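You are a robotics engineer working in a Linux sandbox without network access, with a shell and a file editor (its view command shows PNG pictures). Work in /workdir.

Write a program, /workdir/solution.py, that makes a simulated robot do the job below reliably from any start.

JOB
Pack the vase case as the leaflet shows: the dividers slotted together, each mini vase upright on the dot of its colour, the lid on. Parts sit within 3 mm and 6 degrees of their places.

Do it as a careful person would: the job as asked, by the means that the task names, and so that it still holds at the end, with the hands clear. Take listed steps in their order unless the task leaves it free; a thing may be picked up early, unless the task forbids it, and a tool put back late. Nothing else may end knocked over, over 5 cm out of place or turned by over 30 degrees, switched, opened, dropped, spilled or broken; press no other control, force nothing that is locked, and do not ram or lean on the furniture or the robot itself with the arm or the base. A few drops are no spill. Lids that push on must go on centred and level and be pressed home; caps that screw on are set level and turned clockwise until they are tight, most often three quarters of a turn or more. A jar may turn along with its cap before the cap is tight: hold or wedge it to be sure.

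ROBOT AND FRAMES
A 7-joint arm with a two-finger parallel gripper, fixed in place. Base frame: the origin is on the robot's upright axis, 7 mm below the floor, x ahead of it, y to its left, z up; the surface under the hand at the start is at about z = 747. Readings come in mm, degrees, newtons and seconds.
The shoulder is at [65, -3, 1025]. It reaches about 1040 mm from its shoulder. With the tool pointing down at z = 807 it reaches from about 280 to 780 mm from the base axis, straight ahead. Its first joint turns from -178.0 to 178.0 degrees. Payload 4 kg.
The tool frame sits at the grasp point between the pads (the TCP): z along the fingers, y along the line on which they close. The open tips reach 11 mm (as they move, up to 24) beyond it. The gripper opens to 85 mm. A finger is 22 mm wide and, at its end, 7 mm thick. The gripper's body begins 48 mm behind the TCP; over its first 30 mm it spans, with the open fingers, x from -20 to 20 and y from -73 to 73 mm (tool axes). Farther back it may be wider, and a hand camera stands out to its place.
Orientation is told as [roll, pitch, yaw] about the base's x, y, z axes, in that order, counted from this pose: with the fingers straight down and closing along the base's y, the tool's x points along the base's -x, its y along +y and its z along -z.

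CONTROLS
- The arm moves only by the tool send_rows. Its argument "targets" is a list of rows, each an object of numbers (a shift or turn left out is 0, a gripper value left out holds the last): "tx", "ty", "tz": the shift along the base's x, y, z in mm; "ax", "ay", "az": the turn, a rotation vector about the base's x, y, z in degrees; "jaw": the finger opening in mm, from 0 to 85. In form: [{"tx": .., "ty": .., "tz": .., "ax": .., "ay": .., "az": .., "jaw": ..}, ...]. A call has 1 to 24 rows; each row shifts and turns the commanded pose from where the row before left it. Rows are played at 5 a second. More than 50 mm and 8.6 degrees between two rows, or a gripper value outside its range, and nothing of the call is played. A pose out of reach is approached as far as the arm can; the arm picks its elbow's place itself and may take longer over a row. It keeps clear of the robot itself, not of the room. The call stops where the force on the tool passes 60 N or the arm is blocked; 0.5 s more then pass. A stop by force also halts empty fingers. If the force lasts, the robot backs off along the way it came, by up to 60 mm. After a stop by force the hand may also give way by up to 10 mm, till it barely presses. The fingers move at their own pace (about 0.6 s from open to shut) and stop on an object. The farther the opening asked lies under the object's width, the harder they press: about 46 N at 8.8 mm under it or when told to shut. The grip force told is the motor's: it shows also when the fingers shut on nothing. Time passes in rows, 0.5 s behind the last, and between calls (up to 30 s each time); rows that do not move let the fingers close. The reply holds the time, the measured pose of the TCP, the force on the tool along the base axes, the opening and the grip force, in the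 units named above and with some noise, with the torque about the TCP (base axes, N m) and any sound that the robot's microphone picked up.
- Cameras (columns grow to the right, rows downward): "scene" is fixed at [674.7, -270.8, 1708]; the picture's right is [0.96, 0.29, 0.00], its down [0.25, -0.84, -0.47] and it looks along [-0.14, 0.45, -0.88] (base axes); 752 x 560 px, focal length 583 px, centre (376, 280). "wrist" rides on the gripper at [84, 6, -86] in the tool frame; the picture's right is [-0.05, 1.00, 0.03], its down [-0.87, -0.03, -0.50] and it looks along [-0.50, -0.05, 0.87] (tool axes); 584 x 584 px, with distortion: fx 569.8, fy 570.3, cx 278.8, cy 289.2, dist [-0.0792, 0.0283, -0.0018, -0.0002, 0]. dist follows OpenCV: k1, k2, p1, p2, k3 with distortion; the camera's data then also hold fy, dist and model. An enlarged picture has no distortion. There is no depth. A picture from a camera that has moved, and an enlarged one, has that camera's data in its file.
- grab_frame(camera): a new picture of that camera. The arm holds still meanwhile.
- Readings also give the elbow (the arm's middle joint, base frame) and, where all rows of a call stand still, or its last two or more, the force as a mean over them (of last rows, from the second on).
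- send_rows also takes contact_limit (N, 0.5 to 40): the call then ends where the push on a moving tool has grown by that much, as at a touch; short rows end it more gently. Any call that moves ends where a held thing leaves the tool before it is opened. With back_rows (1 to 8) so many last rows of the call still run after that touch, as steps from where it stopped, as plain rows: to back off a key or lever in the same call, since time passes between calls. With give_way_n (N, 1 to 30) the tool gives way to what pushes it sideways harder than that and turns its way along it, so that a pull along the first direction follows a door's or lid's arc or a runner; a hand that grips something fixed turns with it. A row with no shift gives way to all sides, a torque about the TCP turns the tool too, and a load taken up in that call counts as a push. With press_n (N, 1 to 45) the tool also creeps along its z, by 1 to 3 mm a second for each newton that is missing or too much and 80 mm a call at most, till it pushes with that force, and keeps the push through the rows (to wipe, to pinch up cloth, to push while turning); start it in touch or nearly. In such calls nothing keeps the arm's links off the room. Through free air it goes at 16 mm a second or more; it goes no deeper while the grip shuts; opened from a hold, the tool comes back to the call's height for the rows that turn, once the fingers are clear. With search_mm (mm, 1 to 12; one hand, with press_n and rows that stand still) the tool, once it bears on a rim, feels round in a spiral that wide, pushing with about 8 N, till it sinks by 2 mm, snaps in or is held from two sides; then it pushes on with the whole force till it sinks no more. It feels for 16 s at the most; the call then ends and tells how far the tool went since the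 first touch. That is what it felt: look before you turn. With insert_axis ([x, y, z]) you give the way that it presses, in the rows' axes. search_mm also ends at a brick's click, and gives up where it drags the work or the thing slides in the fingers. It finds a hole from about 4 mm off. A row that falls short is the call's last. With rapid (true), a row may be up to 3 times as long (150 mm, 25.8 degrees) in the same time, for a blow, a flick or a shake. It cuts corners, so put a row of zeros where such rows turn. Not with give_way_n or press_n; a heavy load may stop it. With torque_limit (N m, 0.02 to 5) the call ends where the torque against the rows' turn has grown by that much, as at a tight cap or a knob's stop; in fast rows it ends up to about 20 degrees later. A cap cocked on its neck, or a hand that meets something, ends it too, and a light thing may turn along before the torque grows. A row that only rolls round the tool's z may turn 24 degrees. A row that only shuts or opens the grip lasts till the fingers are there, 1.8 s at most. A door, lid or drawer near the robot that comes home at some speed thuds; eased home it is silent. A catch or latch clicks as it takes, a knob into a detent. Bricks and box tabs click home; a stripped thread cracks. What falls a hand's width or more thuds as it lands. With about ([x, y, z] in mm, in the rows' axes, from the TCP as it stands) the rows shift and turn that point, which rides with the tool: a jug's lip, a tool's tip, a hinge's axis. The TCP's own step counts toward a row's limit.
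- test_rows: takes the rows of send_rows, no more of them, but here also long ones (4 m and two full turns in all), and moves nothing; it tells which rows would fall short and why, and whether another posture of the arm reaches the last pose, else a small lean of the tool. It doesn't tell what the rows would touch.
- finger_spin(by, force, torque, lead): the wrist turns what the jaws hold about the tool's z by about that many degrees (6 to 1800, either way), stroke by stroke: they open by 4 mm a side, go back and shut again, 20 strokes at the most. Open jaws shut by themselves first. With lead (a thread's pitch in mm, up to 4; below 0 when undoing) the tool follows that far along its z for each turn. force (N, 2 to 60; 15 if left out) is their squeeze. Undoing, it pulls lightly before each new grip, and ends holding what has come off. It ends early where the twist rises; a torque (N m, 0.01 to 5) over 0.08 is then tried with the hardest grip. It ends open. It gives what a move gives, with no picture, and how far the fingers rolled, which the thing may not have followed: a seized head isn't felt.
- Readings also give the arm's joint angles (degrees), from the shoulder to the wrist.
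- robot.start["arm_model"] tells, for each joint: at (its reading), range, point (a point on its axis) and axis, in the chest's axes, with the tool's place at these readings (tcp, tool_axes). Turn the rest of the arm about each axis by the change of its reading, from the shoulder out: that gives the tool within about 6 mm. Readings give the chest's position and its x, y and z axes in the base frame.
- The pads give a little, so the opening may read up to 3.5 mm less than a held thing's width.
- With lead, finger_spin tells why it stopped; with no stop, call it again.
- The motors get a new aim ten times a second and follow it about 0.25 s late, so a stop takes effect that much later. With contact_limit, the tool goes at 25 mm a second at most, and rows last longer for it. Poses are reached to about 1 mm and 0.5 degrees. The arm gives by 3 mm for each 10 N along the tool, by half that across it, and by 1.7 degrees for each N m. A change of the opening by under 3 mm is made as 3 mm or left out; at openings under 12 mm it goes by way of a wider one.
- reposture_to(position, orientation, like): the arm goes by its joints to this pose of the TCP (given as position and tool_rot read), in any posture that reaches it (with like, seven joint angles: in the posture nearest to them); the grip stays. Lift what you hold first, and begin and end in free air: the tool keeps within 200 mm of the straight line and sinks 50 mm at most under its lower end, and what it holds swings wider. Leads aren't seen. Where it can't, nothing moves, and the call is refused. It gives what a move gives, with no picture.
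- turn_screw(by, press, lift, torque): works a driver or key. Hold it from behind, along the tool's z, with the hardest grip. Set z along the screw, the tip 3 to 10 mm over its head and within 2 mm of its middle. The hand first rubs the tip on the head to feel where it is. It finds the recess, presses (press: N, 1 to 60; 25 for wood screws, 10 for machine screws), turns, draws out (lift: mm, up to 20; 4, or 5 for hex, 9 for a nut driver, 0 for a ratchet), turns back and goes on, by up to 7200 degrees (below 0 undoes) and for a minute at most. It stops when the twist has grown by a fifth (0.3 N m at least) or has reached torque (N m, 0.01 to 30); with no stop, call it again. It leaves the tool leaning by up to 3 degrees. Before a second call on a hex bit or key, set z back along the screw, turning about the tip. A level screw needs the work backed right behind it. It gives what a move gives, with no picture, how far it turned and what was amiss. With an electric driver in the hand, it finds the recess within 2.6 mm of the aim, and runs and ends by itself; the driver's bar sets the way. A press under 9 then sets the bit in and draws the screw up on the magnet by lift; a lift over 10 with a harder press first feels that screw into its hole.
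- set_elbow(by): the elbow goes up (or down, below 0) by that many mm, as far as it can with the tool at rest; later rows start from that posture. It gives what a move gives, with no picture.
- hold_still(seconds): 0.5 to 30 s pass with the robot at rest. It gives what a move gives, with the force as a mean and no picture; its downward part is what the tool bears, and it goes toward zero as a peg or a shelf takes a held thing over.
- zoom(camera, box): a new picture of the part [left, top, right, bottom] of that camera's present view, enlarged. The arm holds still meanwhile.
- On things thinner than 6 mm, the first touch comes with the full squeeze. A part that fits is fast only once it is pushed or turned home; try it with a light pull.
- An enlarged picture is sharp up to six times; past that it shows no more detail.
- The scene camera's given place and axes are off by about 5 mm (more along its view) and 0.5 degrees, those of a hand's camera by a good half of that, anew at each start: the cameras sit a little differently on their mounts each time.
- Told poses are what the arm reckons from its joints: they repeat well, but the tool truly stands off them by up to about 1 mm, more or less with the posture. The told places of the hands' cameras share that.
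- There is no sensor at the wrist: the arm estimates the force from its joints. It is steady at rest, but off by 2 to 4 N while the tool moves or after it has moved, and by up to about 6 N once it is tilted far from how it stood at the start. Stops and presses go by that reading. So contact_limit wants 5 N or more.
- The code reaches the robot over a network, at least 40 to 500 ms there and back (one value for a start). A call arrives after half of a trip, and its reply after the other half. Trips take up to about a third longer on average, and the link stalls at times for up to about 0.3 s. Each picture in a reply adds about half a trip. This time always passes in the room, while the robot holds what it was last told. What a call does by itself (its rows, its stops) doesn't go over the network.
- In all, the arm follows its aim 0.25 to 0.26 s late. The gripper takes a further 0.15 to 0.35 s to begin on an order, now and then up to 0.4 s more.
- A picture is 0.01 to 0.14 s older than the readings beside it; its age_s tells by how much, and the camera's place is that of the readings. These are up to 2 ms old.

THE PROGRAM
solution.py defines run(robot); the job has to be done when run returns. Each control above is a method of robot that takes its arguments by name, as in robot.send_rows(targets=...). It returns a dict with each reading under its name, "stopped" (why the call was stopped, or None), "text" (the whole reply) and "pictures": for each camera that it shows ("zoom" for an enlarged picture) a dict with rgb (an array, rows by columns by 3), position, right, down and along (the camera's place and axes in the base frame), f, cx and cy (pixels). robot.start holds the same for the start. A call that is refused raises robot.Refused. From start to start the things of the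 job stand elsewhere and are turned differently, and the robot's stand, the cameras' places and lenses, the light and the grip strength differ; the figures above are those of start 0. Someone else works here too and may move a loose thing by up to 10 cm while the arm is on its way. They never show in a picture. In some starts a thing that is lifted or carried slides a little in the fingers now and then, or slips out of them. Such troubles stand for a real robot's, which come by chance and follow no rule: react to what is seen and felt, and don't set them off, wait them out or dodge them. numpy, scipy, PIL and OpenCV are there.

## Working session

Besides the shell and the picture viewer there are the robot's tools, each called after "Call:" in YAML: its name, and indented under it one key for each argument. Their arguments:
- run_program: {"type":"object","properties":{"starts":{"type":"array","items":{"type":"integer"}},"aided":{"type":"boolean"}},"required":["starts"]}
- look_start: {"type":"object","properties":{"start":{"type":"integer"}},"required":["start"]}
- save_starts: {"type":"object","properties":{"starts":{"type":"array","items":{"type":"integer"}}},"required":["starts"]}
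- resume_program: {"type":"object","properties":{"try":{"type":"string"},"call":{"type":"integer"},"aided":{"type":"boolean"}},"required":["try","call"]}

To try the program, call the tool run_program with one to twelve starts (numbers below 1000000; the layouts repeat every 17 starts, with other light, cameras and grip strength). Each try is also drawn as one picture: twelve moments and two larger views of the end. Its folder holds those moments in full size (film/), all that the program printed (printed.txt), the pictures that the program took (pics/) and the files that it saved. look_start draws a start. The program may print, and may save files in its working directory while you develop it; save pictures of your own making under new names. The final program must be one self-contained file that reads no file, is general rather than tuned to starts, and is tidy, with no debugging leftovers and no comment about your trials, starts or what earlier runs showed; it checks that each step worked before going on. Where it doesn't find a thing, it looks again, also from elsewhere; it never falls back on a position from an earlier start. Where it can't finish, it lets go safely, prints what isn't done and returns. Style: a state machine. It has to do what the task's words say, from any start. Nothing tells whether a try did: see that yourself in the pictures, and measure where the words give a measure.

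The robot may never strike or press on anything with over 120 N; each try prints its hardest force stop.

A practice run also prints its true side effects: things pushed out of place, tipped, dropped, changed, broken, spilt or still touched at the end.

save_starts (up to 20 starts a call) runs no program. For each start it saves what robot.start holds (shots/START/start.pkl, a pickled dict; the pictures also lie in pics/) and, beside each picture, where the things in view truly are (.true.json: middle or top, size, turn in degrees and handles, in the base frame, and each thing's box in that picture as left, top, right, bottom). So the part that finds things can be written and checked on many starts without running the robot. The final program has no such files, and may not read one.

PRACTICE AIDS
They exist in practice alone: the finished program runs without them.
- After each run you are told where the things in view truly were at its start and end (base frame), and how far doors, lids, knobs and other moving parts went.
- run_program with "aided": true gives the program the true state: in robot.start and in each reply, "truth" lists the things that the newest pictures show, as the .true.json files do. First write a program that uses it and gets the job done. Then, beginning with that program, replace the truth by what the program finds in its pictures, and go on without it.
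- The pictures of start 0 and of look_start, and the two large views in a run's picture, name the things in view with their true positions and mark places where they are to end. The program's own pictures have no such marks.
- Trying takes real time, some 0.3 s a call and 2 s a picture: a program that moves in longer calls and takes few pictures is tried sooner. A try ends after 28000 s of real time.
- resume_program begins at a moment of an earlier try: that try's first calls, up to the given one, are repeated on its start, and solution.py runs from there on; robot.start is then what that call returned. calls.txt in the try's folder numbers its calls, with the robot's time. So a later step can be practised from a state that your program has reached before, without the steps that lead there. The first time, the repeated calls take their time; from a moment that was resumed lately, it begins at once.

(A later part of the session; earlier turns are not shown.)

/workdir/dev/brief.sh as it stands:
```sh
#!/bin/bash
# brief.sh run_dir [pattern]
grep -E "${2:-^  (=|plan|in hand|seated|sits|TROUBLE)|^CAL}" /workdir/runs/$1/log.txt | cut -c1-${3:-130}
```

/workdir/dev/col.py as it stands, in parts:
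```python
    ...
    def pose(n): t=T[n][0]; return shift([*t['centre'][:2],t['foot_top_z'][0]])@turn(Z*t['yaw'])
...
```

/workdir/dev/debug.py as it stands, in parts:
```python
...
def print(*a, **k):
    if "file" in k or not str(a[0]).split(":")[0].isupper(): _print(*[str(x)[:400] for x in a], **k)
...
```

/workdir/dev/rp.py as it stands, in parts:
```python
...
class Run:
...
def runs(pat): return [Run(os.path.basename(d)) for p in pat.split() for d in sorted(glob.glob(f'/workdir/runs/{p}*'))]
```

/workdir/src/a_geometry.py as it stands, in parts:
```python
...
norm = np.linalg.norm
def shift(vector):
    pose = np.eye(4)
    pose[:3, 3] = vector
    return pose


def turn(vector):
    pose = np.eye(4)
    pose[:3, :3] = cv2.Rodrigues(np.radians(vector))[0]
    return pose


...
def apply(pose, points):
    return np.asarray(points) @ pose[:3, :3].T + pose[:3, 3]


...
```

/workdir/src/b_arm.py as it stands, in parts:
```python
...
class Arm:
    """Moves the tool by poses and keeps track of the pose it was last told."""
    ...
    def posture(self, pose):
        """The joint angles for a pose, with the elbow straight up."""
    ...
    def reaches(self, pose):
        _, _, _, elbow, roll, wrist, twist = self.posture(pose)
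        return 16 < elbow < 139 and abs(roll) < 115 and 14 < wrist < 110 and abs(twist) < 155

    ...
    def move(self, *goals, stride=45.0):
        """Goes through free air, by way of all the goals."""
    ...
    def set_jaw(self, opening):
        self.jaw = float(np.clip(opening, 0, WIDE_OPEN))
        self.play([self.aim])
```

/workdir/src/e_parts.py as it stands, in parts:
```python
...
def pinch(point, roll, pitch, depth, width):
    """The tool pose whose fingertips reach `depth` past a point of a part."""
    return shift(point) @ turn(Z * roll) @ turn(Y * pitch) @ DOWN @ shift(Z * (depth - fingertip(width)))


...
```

View /workdir/v/a.jpg

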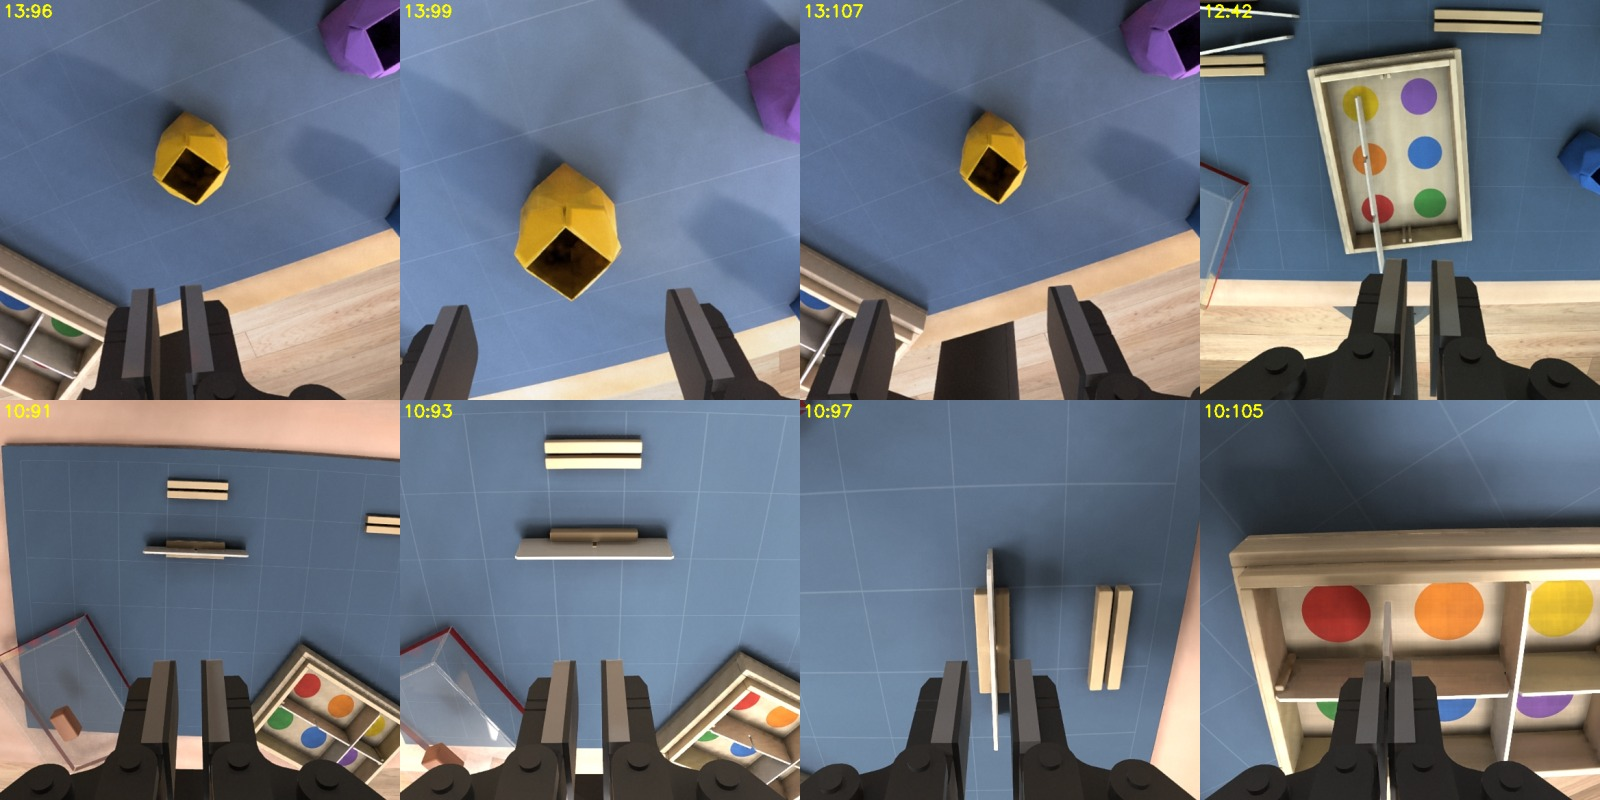

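```bash
cd /workdir/dev && cat > t12.py <<'E'
from rp import *
R=Run('013_start13')
for n in (91,92,93,95,98,101,102,103):
    c=R.calls[n-1]; print(n,c[0],[round(r['jaw'],1) for r in c[1].get('targets',[])][-1:],c[2]['t'],c[2]['gripper_width'],c[2]['finger_force'])
print(R.calls[101][2]['text'][:900]); print(R.calls[102][2]['text'][:300])
for R in runs('011 013'):
    o=[]
    for i,c in enumerate(R.calls):
        if c[0]=='send_rows' and len(c[1]['targets'])==1 and 30<c[1]['targets'][0]['jaw']<41 and R.calls[i-1][1].get('contact_limit') and R.calls[i-1][2]['gripper_width']>48:
            o.append(f"{c[1]['targets'][0]['jaw']:.1f}>{c[2]['gripper_width']}/{c[2]['finger_force']:.0f}N {c[2]['t']-R.calls[i-1][2]['t']:.1f}s")
    if o: print(R.d[-10:],' '.join(o))
E
python t12.py
```

```text
91 send_rows [8.0] 185.0 8.0 0.0
92 send_rows [8.0] 187.2 8.0 0.1
93 send_rows [8.0] 190.4 8.0 0.1
95 send_rows [8.0] 193.9 8.0 0.1
98 send_rows [60.5] 200.1 60.8 0.0
101 send_rows [60.5] 205.4 60.8 0.1
102 send_rows [38.3] 206.7 34.8 52.2
103 send_rows [38.3] 207.7 40.0 0.3
t: 206.7
position: [532.1, 256.5, 812.5]
tool_rot: [-0.2, 0.2, -142.1]
contact_force: [-0.7, 1.0, 3.3]
mean force: [-0.58, 0.88, 1.08]
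torque: [0.03, 0.03, 0.26]
gripper_width: 34.8
finger_force: 52.2
joint angles: [27.8, 44.7, -0.7, 85.3, 0.4, 49.8, 9.3]
elbow: [323.9, 133.2, 1324.2]
joints allow a turn about the tool's z of: [230.0, -210.0]
chest position: [0.0, -0.3, 1024.6]
chest axes: [[1.0, 0.0, 0.0001], [0.0, 1.0, 0.0001], [-0.0001, -0.0001, 1.0]]
heard: crack
t: 207.7
position: [532.1, 256.6, 811.4]
tool_rot: [-0.1, 0.1, -142.0]
contact_force: [0.2, 0.3, 1.3]
mean force: [0.03, 0.39, 1.5]
torque: [0.05, 0.08, 0.32]
gripper_width: 40.0
finger_force: 0.3
joint angles: [27.9, 44.8, -0.7, 85.3, 0.4, 49.8, 9.3]
elbow: [325.1, 134.1, 1322.9]
joints allow a tur
011_start0 37.7>40.4/8N 1.5s 37.7>40.4/9N 1.5s 37.7>40.8/7N 1.7s 37.7>40.8/8N 1.3s 37.7>40.4/8N 1.5s 37.7>40.4/10N 1.9s 37.7>40.4/9N 1.7s 37.7>40.4/9N 1.3s 37.7>40.4/9N 1.2s
011_start2 36.4>39.6/14N 1.2s 36.4>39.6/14N 1.2s 33.9>37.2/14N 1.4s 33.9>36.8/13N 1.4s 36.4>39.6/14N 1.4s 36.4>39.6/14N 1.4s 36.4>39.6/14N 1.4s 36.4>39.6/14N 1.2s
011_start3 37.4>40.5/7N 1.5s 37.4>40.5/7N 1.6s 37.4>40.5/8N 1.8s 37.4>40.5/7N 1.5s 37.4>40.5/7N 2.3s 37.4>40.5/7N 1.6s 37.4>40.5/7N 2.1s 37.4>40.5/7N 2.1s
011_start5 37.7>40.9/11N 2.1s 37.7>41.2/10N 2.3s 37.7>40.9/12N 1.5s 37.7>41.2/10N 2.2s 37.7>41.2/10N 2.2s 37.7>41.2/10N 2.3s 37.7>41.2/10N 2.3s 37.7>41.2/10N 2.3s 37.7>41.2/10N 2.1s 37.7>40.9/13N 1.7s
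013_start0 37.7>40.4/9N 1.5s 37.7>40.4/9N 1.4s 37.7>40.8/7N 1.7s 37.7>40.8/8N 1.3s 37.7>40.4/8N 1.5s 37.7>40.8/8N 1.7s 37.7>40.8/8N 1.7s 37.7>40.4/8N 1.3s
013_start1 38.1>41.2/10N 1.9s 38.1>41.2/10N 1.9s 38.1>41.2/10N 1.9s 38.1>41.2/10N 2.1s 38.1>41.2/9N 2.1s 35.6>38.9/10N 2.1s 38.1>41.2/9N 2.1s 38.1>41.2/10N 2.2s 38.1>41.2/9N 1.9s 38.1>41.2/10N 1.8s 38.1>41.2/10N 1.9s
13_start10 36.8>40.3/12N 1.4s 36.8>40.9/10N 1.3s 36.8>40.9/10N 2.0s 36.8>40.9/9N 1.5s 36.8>40.3/11N 1.3s 36.8>40.9/10N 1.8s 36.8>40.9/9N 1.3s 36.8>40.9/10N 1.3s
13_start13 38.3>34.8/52N 1.3s
13_start14 38.2>38.8/0N 1.5s 38.2>42.6/10N 1.4s 38.2>42.2/11N 1.4s 38.2>42.2/10N 1.4s 38.2>42.2/10N 1.3s 35.7>39.5/13N 1.2s 35.7>39.1/10N 1.3s 38.2>42.6/9N 1.9s 38.2>42.2/11N 1.4s 38.2>42.2/10N 1.3s
013_start7 38.8>42.0/12N 1.2s 38.8>41.6/12N 1.2s 38.8>41.6/14N 1.2s 38.8>41.6/11N 1.2s 38.8>42.0/11N 1.2s 38.8>41.6/12N 1.3s 38.8>41.6/13N 1.4s 38.8>42.0/9N 1.2s 38.8>42.0/11N 1.1s
013_start8 36.6>39.7/14N 1.3s 36.6>39.7/15N 1.4s 36.6>39.7/16N 1.3s 36.6>39.7/15N 1.3s 36.6>39.7/15N 1.4s 36.6>39.7/16N 1.3s 36.6>39.7/15N 1.2s 34.1>37.1/20N 2.0s 34.1>37.1/17N 1.4s 34.1>37.1/16N 1.2s 34.1>37.1/16N 1.5s 34.1>37.1/16N 1.2s 34.1>36.8/22N 1.2s 34.1>37.1/19N 2.0s 34.1>37.1/17N 1.4s 34.1>37.1/21N 2.0s 34.1>37.1/18N 1.2s
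```

```bash
cd /workdir && cat > solution.py <<'E'
def run(robot):
    def jaw(w,n=1):
        r=robot.send_rows(targets=[dict(jaw=w)]*n); return f"{r['gripper_width']}/{r['finger_force']:.0f}{'!'+str(r['heard']) if r.get('heard') else ''}{'S' if r['stopped'] else ''}"
    out=open('o.txt','w')
    for i in range(40):
        a=44+(i%4)*0.75
        print(a,jaw(a+3.1),jaw(a),jaw(a-3.1),jaw(a-6.2) if i%4 else '',jaw(60.5),file=out)
    for i in range(40):
        print(jaw(38.3),jaw(60.5)[:0],end='',file=out)
    out.close()
E
```

```text
(no output)
```

Call:
resume_program:
  try: "013_start13"
  call: 101

```text
start 13: the program ran to its end; ended at 595 s after 270 calls; force stops 0; side effects: case yellow broken; the hand isn't clear of case yellow; picture: runs/014_start13/film.png
truly, at the start (base frame, mm): vase case middle [329.0, 328.0, 774.0], turned 84.0 degrees; long divider middle [446.0, 484.0, 772.0], turned 141.0 degrees; short divider middle [280.0, 604.0, 772.0], turned 140.0 degrees; short divider middle [294.0, 633.0, 772.0], turned 158.0 degrees; red mini vase middle [670.0, 376.0, 785.0], turned 111.0 degrees; orange mini vase middle [246.0, 454.0, 785.0], turned 139.0 degrees; yellow mini vase middle [532.0, 257.0, 785.0], turned -7.0 degrees; green mini vase middle [664.0, 104.0, 785.0], turned -40.0 degrees; blue mini vase middle [569.0, 84.0, 785.0], turned 87.0 degrees; purple mini vase middle [644.0, 204.0, 785.0], turned -117.0 degrees; clear case lid middle [128.0, 504.0, 789.0], turned 65.0 degrees; blue project board middle [404.0, 419.0, 757.0], turned -40.0 degrees
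truly, at the end (base frame, mm): vase case middle [329.0, 329.0, 774.0], turned 84.0 degrees; long divider middle [330.0, 328.0, 778.0], turned 84.0 degrees; short divider middle [327.0, 303.0, 778.0], turned -6.0 degrees; short divider middle [332.0, 354.0, 778.0], turned 174.0 degrees; red mini vase middle [670.0, 376.0, 785.0], turned 111.0 degrees; orange mini vase middle [246.0, 454.0, 785.0], turned 139.0 degrees; yellow mini vase middle [533.0, 257.0, 785.0], turned -8.0 degrees; green mini vase middle [664.0, 104.0, 785.0], turned -40.0 degrees; blue mini vase middle [569.0, 84.0, 785.0], turned 87.0 degrees; purple mini vase middle [644.0, 204.0, 785.0], turned -117.0 degrees; clear case lid middle [128.0, 504.0, 789.0], turned 65.0 degrees; blue project board middle [404.0, 419.0, 757.0], turned -40.0 degrees; vase case leaflet middle [531.0, 699.0, 881.0], turned -44.0 degrees
```

```bash
cd /workdir && d=$(ls -td runs/*/ | head -1); echo $d; sort $d/o.txt | uniq -c | cut -c1-700
```

```text
runs/014_start13/
      1 38.8/2 38.8/2 38.8/1 39.2/1 39.2/1 39.2/1 39.2/1 38.8/2 38.8/2 38.8/1 38.8/1 39.2/0 39.2/0 39.2/1 39.2/0 38.8/1 38.8/1 38.8/2 38.8/0 39.2/1 39.2/0 39.2/1 39.2/0 38.8/2 38.8/2 38.8/1 38.8/1 39.2/0 39.2/1 39.2/1 39.2/1 38.8/2 38.8/2 38.8/2 38.8/1 38.8/1 39.2/1 39.2/1 38.8/2 38.8/2 
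      2 44.0 46.8/0 43.6/0 40.8/0  60.8/0
      1 44.0 46.8/0 44.0/0 40.8/0  60.8/0
      1 44.0 47.2/0 44.0/0 41.2/0  61.2/0
      3 44.0 47.6/0 43.6/0 40.8/0  60.8/0
      1 44.0 47.6/0 44.0/0 41.2/12  61.2/0
      1 44.0 47.6/0 44.8/0 40.4/0  60.8/0
      1 44.0 47.6/1 43.6/0 40.8/0  60.8/0
      1 44.75 47.6/0 44.4/0 41.6/0 38.8/1 60.8/0
      1 44.75 47.6/0 44.8/0 41.6/0 38.8/1 60.8/0
      1 44.75 47.6/0 44.8/0 41.6/0 39.2/0 60.8/0
      1 44.75 47.6/0 44.8/0 41.6/0 39.2/1 60.8/0
      1 44.75 47.6/1 44.4/0 41.6/0 38.8/2 60.8/0
      1 44.75 47.6/1 44.8/0 42.0/0 39.2/1 60.8/0
      1 44.75 48.0/0 44.8/0 41.6/0 39.2/0 60.8/1
      1 44.75 48.0/0 44.8/0 42.0/0 39.2/0 60.8/0
      1 44.75 48.0/0 45.2/0 42.0/0 39.2/0 61.2/0
      1 44.75 48.0/0 45.2/0 42.0/9 40.8/16 60.4/0
      1 45.5 48.4/0 45.6/0 43.2/2 40.0/0!crackS 60.8/0
      1 45.5 48.8/0 45.6/0 42.8/0 39.6/0 60.4/0
      2 45.5 48.8/0 45.6/0 42.8/0 39.6/0 60.8/0
      1 45.5 48.8/0 45.6/0 42.8/1 39.6/0 60.8/0
      1 45.5 48.8/0 46.0/0 42.8/0 39.2/0 61.2/0
      3 45.5 48.8/0 46.0/0 42.8/0 39.2/1 60.8/0
      1 45.5 48.8/0 46.0/0 42.8/0 39.6/0 60.8/0
      1 46.25 49.2/0 46.0/0 43.2/0 40.0/0 61.2/0
      1 46.25 49.6/0 46.4/0 43.6/0 39.6/0 60.8/0
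      1 46.25 49.6/0 46.4/0 43.6/0 40.4/0 60.4/0
      1 46.25 49.6/0 46.8/0 43.6/0 39.6/0 60.8/1
      1 46.25 49.6/0 46.8/1 43.6/0 39.6/0 60.8/0
      1 46.25 50.0/0 46.0/0 42.8/0 40.0/0 60.8/0
      1 46.25 50.0/0 46.0/0 43.2/0 40.0/0 61.2/0
      1 46.25 50.0/0 46.0/1 42.8/0 40.0/0 60.8/0
      1 46.25 50.0/0 46.8/0 42.8/0 40.0/0 60.8/0
      1 46.25 50.0/0 46.8/0 43.6/0 40.8/0 60.8/0
```

```bash
cd /workdir && cat > dev/grip_base.py <<'E'

def stations(robot):
    arm=Arm(robot); T=robot.start['truth']; k=[t for t in T if t['name']=='vase case'][0]['size'][0]/171.5
    for t in T:
        if 'mini' not in t['name'] or t['tilt']>2: continue
        P=shift([*t['centre'][:2],t['foot_top_z'][0]])@turn(Z*t['yaw'])
        others=[np.array(u['centre']) for u in T if u is not t and 'board' not in u['name']]
        c=[P@pinch(Z*(29*k+12),r,0,9,43*k) for r in (45,135,225,315)]
        c=[p for p in c if arm.reaches(p) and arm.reaches(shift(Z*70)@p)]
        if not c: continue
        p=max(c,key=lambda p:min(norm((apply(p,Y*s*40)-o)[:2]) for s in(-1,1) for o in others)-.05*abs(arm.posture(p)[6]))
        arm.jaw=60; arm.move(shift(Z*70)@p); arm.move(p,stride=10)
        yield arm,43*k
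        arm.set_jaw(60); arm.aim=arm.pose.copy(); arm.move(shift(Z*70)@p,stride=10)
OUT=open('o.txt','w')
class Cracked(Exception): pass
def go(robot,jaws,move=0,**k):
    r=robot.send_rows(targets=[dict(jaw=float(w),tz=move*(-1)**i) for i,w in enumerate(jaws)],**k)
    print(f"{r['gripper_width']}/{r['finger_force']:.0f}{'!' if r.get('heard') else ''}{'S' if r['stopped'] else ''}",end=' ',file=OUT,flush=True)
    if r.get('heard'): print(file=OUT); raise Cracked
    return r
def run(robot):
    todo=iter(trials())
    for arm,w in stations(robot):
        print('VASE',round(w,1),file=OUT)
        try:
            for name,f in todo:
                print(name,end=': ',file=OUT); f(robot,w); print(file=OUT,flush=True)
            return
        except Cracked: pass
E
cat > dev/g1.py <<'E'
def trials():
    for i in range(12):
        for n in (1,2,3,4):
            def f(robot,w,n=n):
                go(robot,[w-5.2]*n,.2); go(robot,[w-5.2]); robot.send_rows(targets=[dict(jaw=60),dict(tz=-.2*(n%2))])
            yield f'move{n}',f
E
cat src/a_*.py src/b_*.py src/c_*.py src/d_*.py src/e_*.py dev/grip_base.py dev/g1.py > solution.py
```

```text
(no output)
```

Call:
run_program:
  starts: [13]
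  aided: true

```text
start 13: the program ran to its end; ended at 100 s after 55 calls; force stops 0; side effects: case orange broken; case yellow broken; case green broken; case blue broken; case purple broken; picture: runs/015_start13/film.png
truly, at the start (base frame, mm): vase case middle [329.0, 328.0, 774.0], turned 84.0 degrees; long divider middle [446.0, 484.0, 772.0], turned 141.0 degrees; short divider middle [280.0, 604.0, 772.0], turned 140.0 degrees; short divider middle [294.0, 633.0, 772.0], turned 158.0 degrees; red mini vase middle [670.0, 376.0, 785.0], turned 111.0 degrees; orange mini vase middle [246.0, 454.0, 785.0], turned 139.0 degrees; yellow mini vase middle [532.0, 257.0, 785.0], turned -7.0 degrees; green mini vase middle [664.0, 104.0, 785.0], turned -40.0 degrees; blue mini vase middle [569.0, 84.0, 785.0], turned 87.0 degrees; purple mini vase middle [644.0, 204.0, 785.0], turned -117.0 degrees; clear case lid middle [128.0, 504.0, 789.0], turned 65.0 degrees; blue project board middle [404.0, 419.0, 757.0], turned -40.0 degrees
truly, at the end (base frame, mm): vase case middle [329.0, 328.0, 774.0], turned 84.0 degrees; long divider middle [446.0, 484.0, 772.0], turned 141.0 degrees; short divider middle [280.0, 604.0, 772.0], turned 140.0 degrees; short divider middle [294.0, 633.0, 772.0], turned 158.0 degrees; red mini vase middle [670.0, 376.0, 785.0], turned 111.0 degrees; orange mini vase middle [246.0, 455.0, 785.0], turned 139.0 degrees; yellow mini vase middle [531.0, 257.0, 785.0], turned -7.0 degrees; green mini vase middle [663.0, 104.0, 785.0], turned -41.0 degrees; blue mini vase middle [568.0, 85.0, 785.0], turned 87.0 degrees; purple mini vase middle [644.0, 204.0, 785.0], turned -117.0 degrees; clear case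 lid middle [128.0, 504.0, 789.0], turned 65.0 degrees; blue project board middle [404.0, 419.0, 757.0], turned -40.0 degrees
```

```bash
cd /workdir && cat > dev/go.py <<'E'
import sys,glob,collections
for d in sorted(glob.glob(f'/workdir/runs/{sys.argv[1]}_*')):
    G=collections.defaultdict(list)
    for l in open(d+'/o.txt'):
        k,_,v=l.strip().partition(': '); G[k].append(v)
    print(d)
    for k,v in G.items(): print(' ',k,len(v),'; '.join(f"{a}"+(f" x{n}" if n>1 else '') for a,n in sorted(collections.Counter(v).items()))[:int(sys.argv[2]) if sys.argv[2:] else 600])
E
python dev/go.py 015
```

```text
/workdir/runs/015_start13
  VASE 43.4 5  x5
  move1 4 40.0/13 40.0/13; 40.4/18 40.4/19; 40.8/14 40.8/14; 40.8/15 40.8/14
  move2 4 37.6/0!S; 39.6/0!S; 39.6/3S 40.4/10; 41.2/14 41.2/15
  move3 4 38.4/1!S; 38.8/0!S; 40.0/15 40.0/14; 40.8/15 40.8/15
  move4 3 38.0/0!S; 39.6/24 39.6/25; 40.0/13 40.0/13
```

```bash
cd /workdir && for s in 0 1 7 8 10 12 13 14; do echo -n "$s: "; grep -m1 -o "w=1\.[0-9] [0-9.]*N\|w=2\.[0-9] [0-9.]*N" runs/013_start$s/log.txt | tr '\n' ' '; done; cat > dev/g1.py <<'E'
def trials():
    for i in range(14):
        for name,steps in (('one1.5',[-1.5]),('one2.5',[-2.5]),('two1.5',[1.6,-1.5]),('two2.5',[.7,-2.5]),('far2.5',[4,-2.5]),('one3.5',[-3.5])):
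            def f(robot,w,steps=steps):
                for s in steps[:-1]: robot.send_rows(targets=[dict(jaw=w+s)])
                go(robot,[w+steps[-1]]); robot.send_rows(targets=[dict(jaw=60)])
            yield name,f
E
cat src/a_*.py src/b_*.py src/c_*.py src/d_*.py src/e_*.py dev/grip_base.py dev/g1.py > solution.py
```

```text
0: w=2.0 38.9N 1: w=2.1 26.4N 7: w=2.1 59.2N 8: w=1.9 72.4N 10: w=1.9 20.5N 12: w=2.0 16.6N 13: w=2.0 87.7N 14: w=1.9 29.5N 
```

Call:
run_program:
  starts: [13]
  aided: true

```text
start 13: the program ran to its end; ended at 313 s after 215 calls; force stops 0; side effects: case orange broken; the hand isn't clear of case yellow; picture: runs/016_start13/film.png
truly, at the start (base frame, mm): vase case middle [329.0, 328.0, 774.0], turned 84.0 degrees; long divider middle [446.0, 484.0, 772.0], turned 141.0 degrees; short divider middle [280.0, 604.0, 772.0], turned 140.0 degrees; short divider middle [294.0, 633.0, 772.0], turned 158.0 degrees; red mini vase middle [670.0, 376.0, 785.0], turned 111.0 degrees; orange mini vase middle [246.0, 454.0, 785.0], turned 139.0 degrees; yellow mini vase middle [532.0, 257.0, 785.0], turned -7.0 degrees; green mini vase middle [664.0, 104.0, 785.0], turned -40.0 degrees; blue mini vase middle [569.0, 84.0, 785.0], turned 87.0 degrees; purple mini vase middle [644.0, 204.0, 785.0], turned -117.0 degrees; clear case lid middle [128.0, 504.0, 789.0], turned 65.0 degrees; blue project board middle [404.0, 419.0, 757.0], turned -40.0 degrees
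truly, at the end (base frame, mm): vase case middle [329.0, 328.0, 774.0], turned 84.0 degrees; long divider middle [446.0, 484.0, 772.0], turned 141.0 degrees; short divider middle [280.0, 604.0, 772.0], turned 140.0 degrees; short divider middle [294.0, 633.0, 772.0], turned 158.0 degrees; red mini vase middle [670.0, 376.0, 785.0], turned 110.0 degrees; orange mini vase middle [246.0, 454.0, 785.0], turned 139.0 degrees; yellow mini vase middle [531.0, 258.0, 785.0], turned -8.0 degrees; green mini vase middle [664.0, 104.0, 785.0], turned -40.0 degrees; blue mini vase middle [569.0, 84.0, 785.0], turned 87.0 degrees; purple mini vase middle [644.0, 204.0, 785.0], turned -117.0 degrees; clear case lid middle [128.0, 504.0, 789.0], turned 65.0 degrees; blue project board middle [404.0, 419.0, 757.0], turned -40.0 degrees; vase case leaflet middle [531.0, 699.0, 881.0], turned -44.0 degrees
```

```bash
cd /workdir && python dev/go.py 016
```

```text
/workdir/runs/016_start13
  VASE 43.4 2  x2
  one1.5 14 41.6/0; 42.0/0 x5; 42.0/9; 42.4/0 x4; 42.8/4; 43.2/2; 43.2/3
  one2.5 14 41.2/1 x4; 41.2/2 x2; 41.6/0 x3; 41.6/1; 41.6/10; 41.6/11; 42.4/7 x2
  two1.5 14 41.6/0 x2; 42.0/0 x4; 42.0/10; 42.0/8 x2; 42.4/0 x4; 43.2/0
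  two2.5 14 41.2/0; 41.2/1 x2; 41.2/2 x3; 41.6/0 x4; 41.6/1; 41.6/10; 41.6/11; 42.4/7
  far2.5 14 41.2/1 x6; 41.6/0 x2; 41.6/1 x3; 41.6/11; 42.0/9; 42.4/6
  one3.5 14 40.4/0!S; 40.8/2 x3; 40.8/3 x2; 40.8/4 x3; 41.2/13; 41.2/2 x3; 42.0/9
```

```bash
cd /workdir && head -34 runs/016_start13/o.txt | tr '\n' '|'; echo; cat runs/015_start13/o.txt | tr '\n' '|'; echo; sed -n '44,52p' runs/016_start13/calls.txt | cut -c1-200; ls runs/016_start13/film
```

```text
VASE 43.4|one1.5: 42.0/9 |one2.5: 42.4/7 |two1.5: 42.0/8 |two2.5: 41.6/11 |far2.5: 42.0/9 |one3.5: 42.0/9 |one1.5: 42.8/4 |one2.5: 41.6/11 |two1.5: 42.0/10 |two2.5: 42.4/7 |far2.5: 41.6/11 |one3.5: 41.2/13 |one1.5: 43.2/3 |one2.5: 41.6/10 |two1.5: 42.0/8 |two2.5: 41.6/10 |far2.5: 42.4/6 |one3.5: 40.4/0!S |VASE 43.4|one1.5: 43.2/2 |one2.5: 42.4/7 |two1.5: 43.2/0 |two2.5: 41.6/1 |far2.5: 41.6/1 |one3.5: 41.2/2 |one1.5: 42.4/0 |one2.5: 41.6/1 |two1.5: 42.4/0 |two2.5: 41.6/0 |far2.5: 41.6/0 |one3.5: 40.8/4 |one1.5: 42.0/0 |one2.5: 41.2/1 |
VASE 43.4|move1: 40.4/18 40.4/19 |move2: 41.2/14 41.2/15 |move3: 38.4/1!S |VASE 43.4|move4: 38.0/0!S |VASE 43.4|move1: 40.8/15 40.8/14 |move2: 39.6/3S 40.4/10 |move3: 40.0/15 40.0/14 |move4: 40.0/13 40.0/13 |move1: 40.0/13 40.0/13 |move2: 37.6/0!S |VASE 43.4|move3: 40.8/15 40.8/15 |move4: 39.6/24 39.6/25 |move1: 40.8/14 40.8/14 |move2: 39.6/0!S |VASE 43.4|move3: 38.8/0!S |
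44 67.2 s send_rows
45 68.6 s send_rows
46 70.7 s send_rows
47 72.1 s send_rows
48 74.5 s send_rows
49 77.7 s send_rows
50 80.8 s send_rows
51 82.2 s send_rows
52 83.6 s send_rows
00_0s.png
01_16s.png
02_38s.png
03_56s.png
04_81s.png
05_98s.png
06_124s.png
07_147s.png
08_183s.png
09_215s.png
10_269s.png
11_313s.png
```

View /workdir/runs/016_start13/film.png

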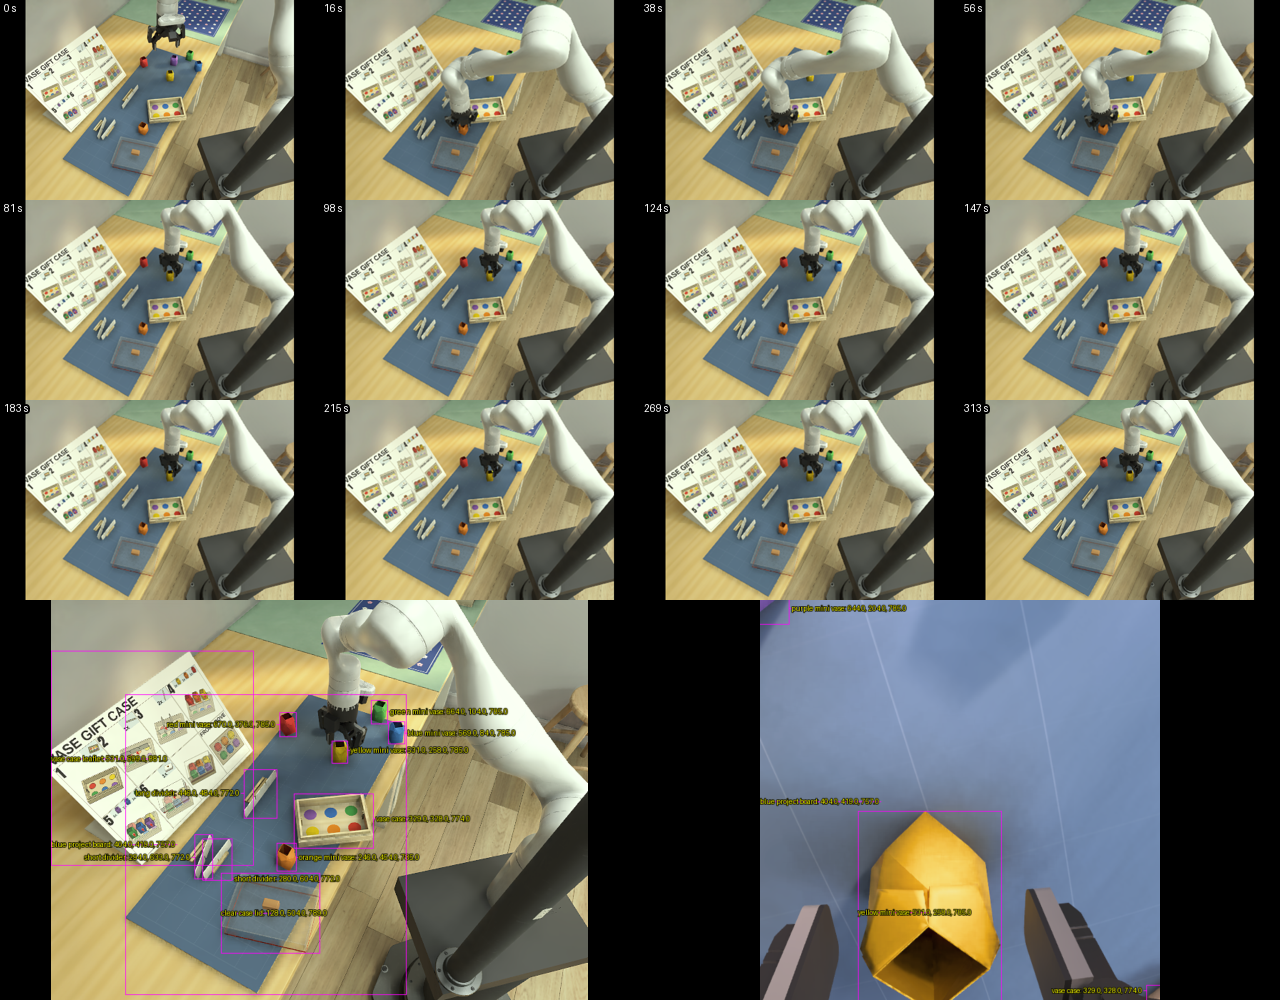

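```bash
cd /workdir && cat > dev/g1.py <<'E'
def run(robot):
    def opn(w): robot.send_rows(targets=[dict(jaw=w+8)])
    def light(w,i): go(robot,[w-.4-.2*(i%4)]); opn(w)
    def ramp(w,i): go(robot,np.arange(w+4,w-3,-.5),.3); opn(w)
    def spin(w,i):
        r=robot.finger_spin(by=6*(-1)**i,force=6)
        print(r['gripper_width'],r.get('heard') or '',repr(r['text'][-150:]) if i==0 else '',end=' ',file=OUT)
        if r.get('heard'): raise Cracked
    def early(w,i):
        t=robot.send_rows(targets=[dict(jaw=w+8+i%4*10,tz=3)])['t']
        r=go(robot,[w-3],-3); print(f"{r['t']-t:.1f}s",end=' ',file=OUT); r=go(robot,[w-3]); opn(w)
    def hold(w,i): go(robot,[w-3]*3)
    for (arm,w),(f,n) in zip(stations(robot),((light,60),(ramp,30),(spin,20),(early,24),(hold,30))):
        try:
            for i in range(n): print(f.__name__,end=': ',file=OUT); f(w,i); print(file=OUT,flush=True)
        except Cracked: print(file=OUT)
        except robot.Refused as e: print(e,file=OUT)
E
cat src/a_*.py src/b_*.py src/c_*.py src/d_*.py src/e_*.py dev/grip_base.py dev/g1.py > solution.py; cat > dev/go2.py <<'E'
import sys,glob,collections,itertools
for d in sorted(glob.glob(f'/workdir/runs/{sys.argv[1]}_*')):
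    G=collections.defaultdict(list)
    for l in open(d+'/o.txt'):
        k,_,v=l.strip().partition(': '); G[k].append(v)
    for k,v in G.items():
        if k: print(' ',k,len(v),'; '.join(a+(f" x{n}" if n>1 else '') for a,n in ((a,len(list(g))) for a,g in itertools.groupby(v)))[:900])
E
```

```text
(no output)
```

Call:
run_program:
  starts: [13]
  aided: true

```text
start 13: the program ran to its end; ended at 383 s after 223 calls; force stops 0; side effects: case yellow broken; case green broken; case blue broken; picture: runs/017_start13/film.png
truly, at the start (base frame, mm): vase case middle [329.0, 328.0, 774.0], turned 84.0 degrees; long divider middle [446.0, 484.0, 772.0], turned 141.0 degrees; short divider middle [280.0, 604.0, 772.0], turned 140.0 degrees; short divider middle [294.0, 633.0, 772.0], turned 158.0 degrees; red mini vase middle [670.0, 376.0, 785.0], turned 111.0 degrees; orange mini vase middle [246.0, 454.0, 785.0], turned 139.0 degrees; yellow mini vase middle [532.0, 257.0, 785.0], turned -7.0 degrees; green mini vase middle [664.0, 104.0, 785.0], turned -40.0 degrees; blue mini vase middle [569.0, 84.0, 785.0], turned 87.0 degrees; purple mini vase middle [644.0, 204.0, 785.0], turned -117.0 degrees; clear case lid middle [128.0, 504.0, 789.0], turned 65.0 degrees; blue project board middle [404.0, 419.0, 757.0], turned -40.0 degrees
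truly, at the end (base frame, mm): vase case middle [329.0, 328.0, 774.0], turned 84.0 degrees; long divider middle [446.0, 484.0, 772.0], turned 141.0 degrees; short divider middle [280.0, 604.0, 772.0], turned 140.0 degrees; short divider middle [294.0, 633.0, 772.0], turned 158.0 degrees; red mini vase middle [670.0, 376.0, 785.0], turned 111.0 degrees; orange mini vase middle [245.0, 454.0, 785.0], turned 139.0 degrees; yellow mini vase middle [532.0, 257.0, 785.0], turned -8.0 degrees; green mini vase middle [664.0, 104.0, 785.0], turned -46.0 degrees; blue mini vase middle [569.0, 85.0, 785.0], turned 87.0 degrees; purple mini vase middle [643.0, 204.0, 785.0], turned -117.0 degrees; clear case lid middle [128.0, 504.0, 789.0], turned 65.0 degrees; blue project board middle [404.0, 419.0, 757.0], turned -40.0 degrees
```

```bash
cd /workdir && python dev/go2.py 017
```

```text
  light 60 43.6/1; 43.2/3; 43.6/2; 43.6/1 x2; 43.6/2; 43.2/3; 43.2/2; 43.6/2; 43.6/1 x2; 43.2/3; 44.0/0; 43.6/2 x2; 43.2/3; 43.6/1; 43.2/2; 43.6/1; 43.6/2; 43.6/1 x2; 43.2/2; 43.6/2 x2; 43.6/1 x2; 43.2/3; 44.0/1; 43.2/2; 43.6/1; 43.6/2; 43.6/1 x2; 43.2/2; 43.6/2 x3; 43.6/1; 43.2/2; 44.0/0; 43.6/2 x2; 43.2/3; 43.6/1; 43.2/2; 43.6/1; 43.6/2 x2; 43.6/1; 43.2/3; 43.2/2; 43.6/2; 43.6/1 x2; 43.2/3; 43.6/3; 43.6/2; 43.6/1; 43.2/4
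  ramp 23 42.8/4; 42.8/12S; 41.6/12; 41.6/10; 42.8/4; 49.6/2S; 41.2/12; 41.6/9; 42.8/4; 41.6/9; 42.8/4; 41.6/10; 41.6/11; 42.8/4; 41.6/10; 41.6/11 x2; 41.6/9; 41.6/10; 42.8/5; 42.8/12S; 42.8/5; 41.6/0!S
  spin 1 29.1 crack '263.0]\nchest position: [0.1, -0.1, 1024.6]\nchest axes: [[1.0, 0.0, 0.0], [0.0, 1.0, 0.0], [0.0, 0.0, 1.0]]\nheard: crack\nfingers rolled: 6.0\nstrokes: 1'
  early 2 42.0/8 1.5s 42.0/7; 38.8/53 1.5s 40.4/0!S
  hold 30 41.6/11 x2; 41.6/10; 41.6/11 x3; 41.6/10; 41.6/11 x2; 41.6/10; 41.6/11 x2; 41.6/10 x3; 41.6/11; 41.6/10; 41.6/11 x3; 41.6/10 x3; 41.6/11 x2; 41.6/10; 41.6/11; 41.6/10; 41.6/11; 41.6/10
```

```bash
cd /workdir && cat > dev/g1.py <<'E'
def run(robot):
    def opn(w): robot.send_rows(targets=[dict(jaw=w+17)])
    def deep(w,i): go(robot,[w-5.2]*2); opn(w)
    def mid(w,i): go(robot,[w-3.2]*2); opn(w)
    def shallow(w,i): go(robot,[w-1.7]*2); opn(w)
    def light(w,i): go(robot,[w+1-.35*(i%8)]); opn(w-12)
    for (arm,w),(f,n) in zip(stations(robot),((deep,50),(mid,50),(shallow,40),(light,24))):
        print('w',round(w,1),file=OUT)
        try:
            for i in range(n): print(f.__name__,end=': ',file=OUT); f(w,i); print(file=OUT,flush=True)
        except Cracked: print(file=OUT)
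E
cat src/a_*.py src/b_*.py src/c_*.py src/d_*.py src/e_*.py dev/grip_base.py dev/g1.py > solution.py
```

```text
(no output)
```

Call:
run_program:
  starts: [8]
  aided: true

```text
start 8: the program ran to its end; ended at 420 s after 293 calls; force stops 0; side effects: none; picture: runs/018_start8/film.png
truly, at the start (base frame, mm): vase case middle [464.0, 265.0, 766.0], turned -64.0 degrees; long divider middle [582.0, 364.0, 764.0], turned 132.0 degrees; short divider middle [421.0, 495.0, 764.0], turned 132.0 degrees; short divider middle [442.0, 532.0, 764.0], turned 130.0 degrees; red mini vase middle [793.0, 62.0, 776.0], turned -48.0 degrees; orange mini vase middle [713.0, 272.0, 776.0], turned 161.0 degrees; yellow mini vase middle [630.0, 239.0, 776.0], turned 114.0 degrees; green mini vase middle [765.0, -69.0, 762.0], turned -149.0 degrees; blue mini vase middle [549.0, -8.0, 771.0], turned 4.0 degrees; purple mini vase middle [511.0, 111.0, 776.0], turned 94.0 degrees; clear case lid middle [306.0, 467.0, 780.0], turned -81.0 degrees
truly, at the end (base frame, mm): vase case middle [464.0, 265.0, 766.0], turned -64.0 degrees; long divider middle [582.0, 364.0, 764.0], turned 132.0 degrees; short divider middle [421.0, 495.0, 764.0], turned 132.0 degrees; short divider middle [442.0, 532.0, 764.0], turned 130.0 degrees; red mini vase middle [793.0, 62.0, 776.0], turned -48.0 degrees; orange mini vase middle [714.0, 272.0, 776.0], turned 161.0 degrees; yellow mini vase middle [630.0, 239.0, 776.0], turned 114.0 degrees; green mini vase middle [765.0, -69.0, 762.0], turned -149.0 degrees; blue mini vase middle [549.0, -8.0, 771.0], turned 4.0 degrees; purple mini vase middle [511.0, 112.0, 776.0], turned 93.0 degrees; clear case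 lid middle [306.0, 467.0, 780.0], turned -81.0 degrees; blue project board middle [513.0, 302.0, 749.0], turned -48.0 degrees
```

```bash
cd /workdir && python dev/go2.py 018 | cut -c1-500; dev/brief.sh 013_start8 "^(FIND green|  = green|  plan|  seated)" | tail -32 | sed 's/  */ /g' | grep -v FIND | head -16
```

```text
  w 41.6 3  x3
  deep 50 39.7/16 x3; 39.7/15; 39.7/16; 39.7/15; 39.7/16 x3; 39.7/15; 39.7/16; 39.7/15; 39.7/16 x6; 39.7/15; 39.7/16 x8; 39.7/15 x4; 39.7/16; 39.7/15; 39.7/16 x3; 39.7/15; 39.7/16; 39.7/15; 39.7/16 x4; 39.7/15; 39.7/16; 39.7/15 x2; 39.7/16 x3
  mid 50 40.3/9; 40.3/8; 40.6/8 x8; 40.6/7; 40.6/8; 40.6/7; 40.6/8 x2; 40.6/7 x2; 40.6/8 x5; 40.6/7; 40.6/8; 40.6/7; 40.6/8 x7; 40.6/7; 40.6/8 x11; 40.6/7; 40.6/8 x5
  shallow 40 40.3/10; 41.6/3; 41.3/5; 41.6/3; 41.3/5; 40.3/10; 40.3/9; 40.3/10; 41.3/4; 40.3/9; 40.3/8; 40.3/10; 40.3/9; 40.3/10; 41.3/4; 40.3/10; 40.3/8; 40.3/9 x3; 40.3/10; 41.3/4; 41.3/5; 40.3/10; 41.3/4; 40.3/9 x4; 40.3/10; 41.3/3; 40.3/8; 40.3/9; 40.3/10 x3; 41.3/3; 40.3/9 x2; 40.6/6
 = green vase [695.81 25.7 835.08] ERR [-1.39 -0.25 0.83] yaw 7.9 lean 92.7/93
 seated [-0.6 -0.41 -0.25] [0.36 0.19 0.18]
 = green vase [697.34 25.92 772.08] ERR [ 0.14 -0.35 1.13] yaw 6.6 lean 92.1/92
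 plan [-11.92 4.94 32.7 ] pitch 70 39.333744423239324 False
 = green vase [695.92 24.3 833.25] ERR [-1.29 -0.77 1.21] yaw 6.2 lean 92.3/92
 seated [ 0.15 0.34 -0.88] [-0.01 0.35 -0.54]
 = green vase [698.18 25.05 772.49] ERR [-0.03 -0.35 1.59] yaw 6.6 lean 92.0/92
 plan [-12.68 5.25 28. ] pitch 90 39.333744423239324 False
 = green vase [676.32 49.3 833.7 ] ERR [-3.88 -0.77 -6.3 ] yaw 5.7 lean 92.2/90
 seated [ 1.98 -0.69 -0.36] [-0.2 0.47 0.43]
 = green vase [678.69 51.2 772.79] ERR [-0.5 -0.42 1.86] yaw 6.3 lean 92.0/92
 plan [-12.68 5.25 28. ] pitch 90 39.333744423239324 False
 = green vase [673.41 49.59 828.37] ERR [-3.73 -0.25 -5.67] yaw 12.2 lean 94.5/92
 seated [ 1.74 -1.2 0.21] [-0.27 0.26 -0.2 ]
 = green vase [678.54 51.51 772.78] ERR [-0.66 -1.07 1.86] yaw 6.3 lean 92.0/92
 plan [-12.68 5.25 28. ] pitch 90 39.333744423239324 False
```

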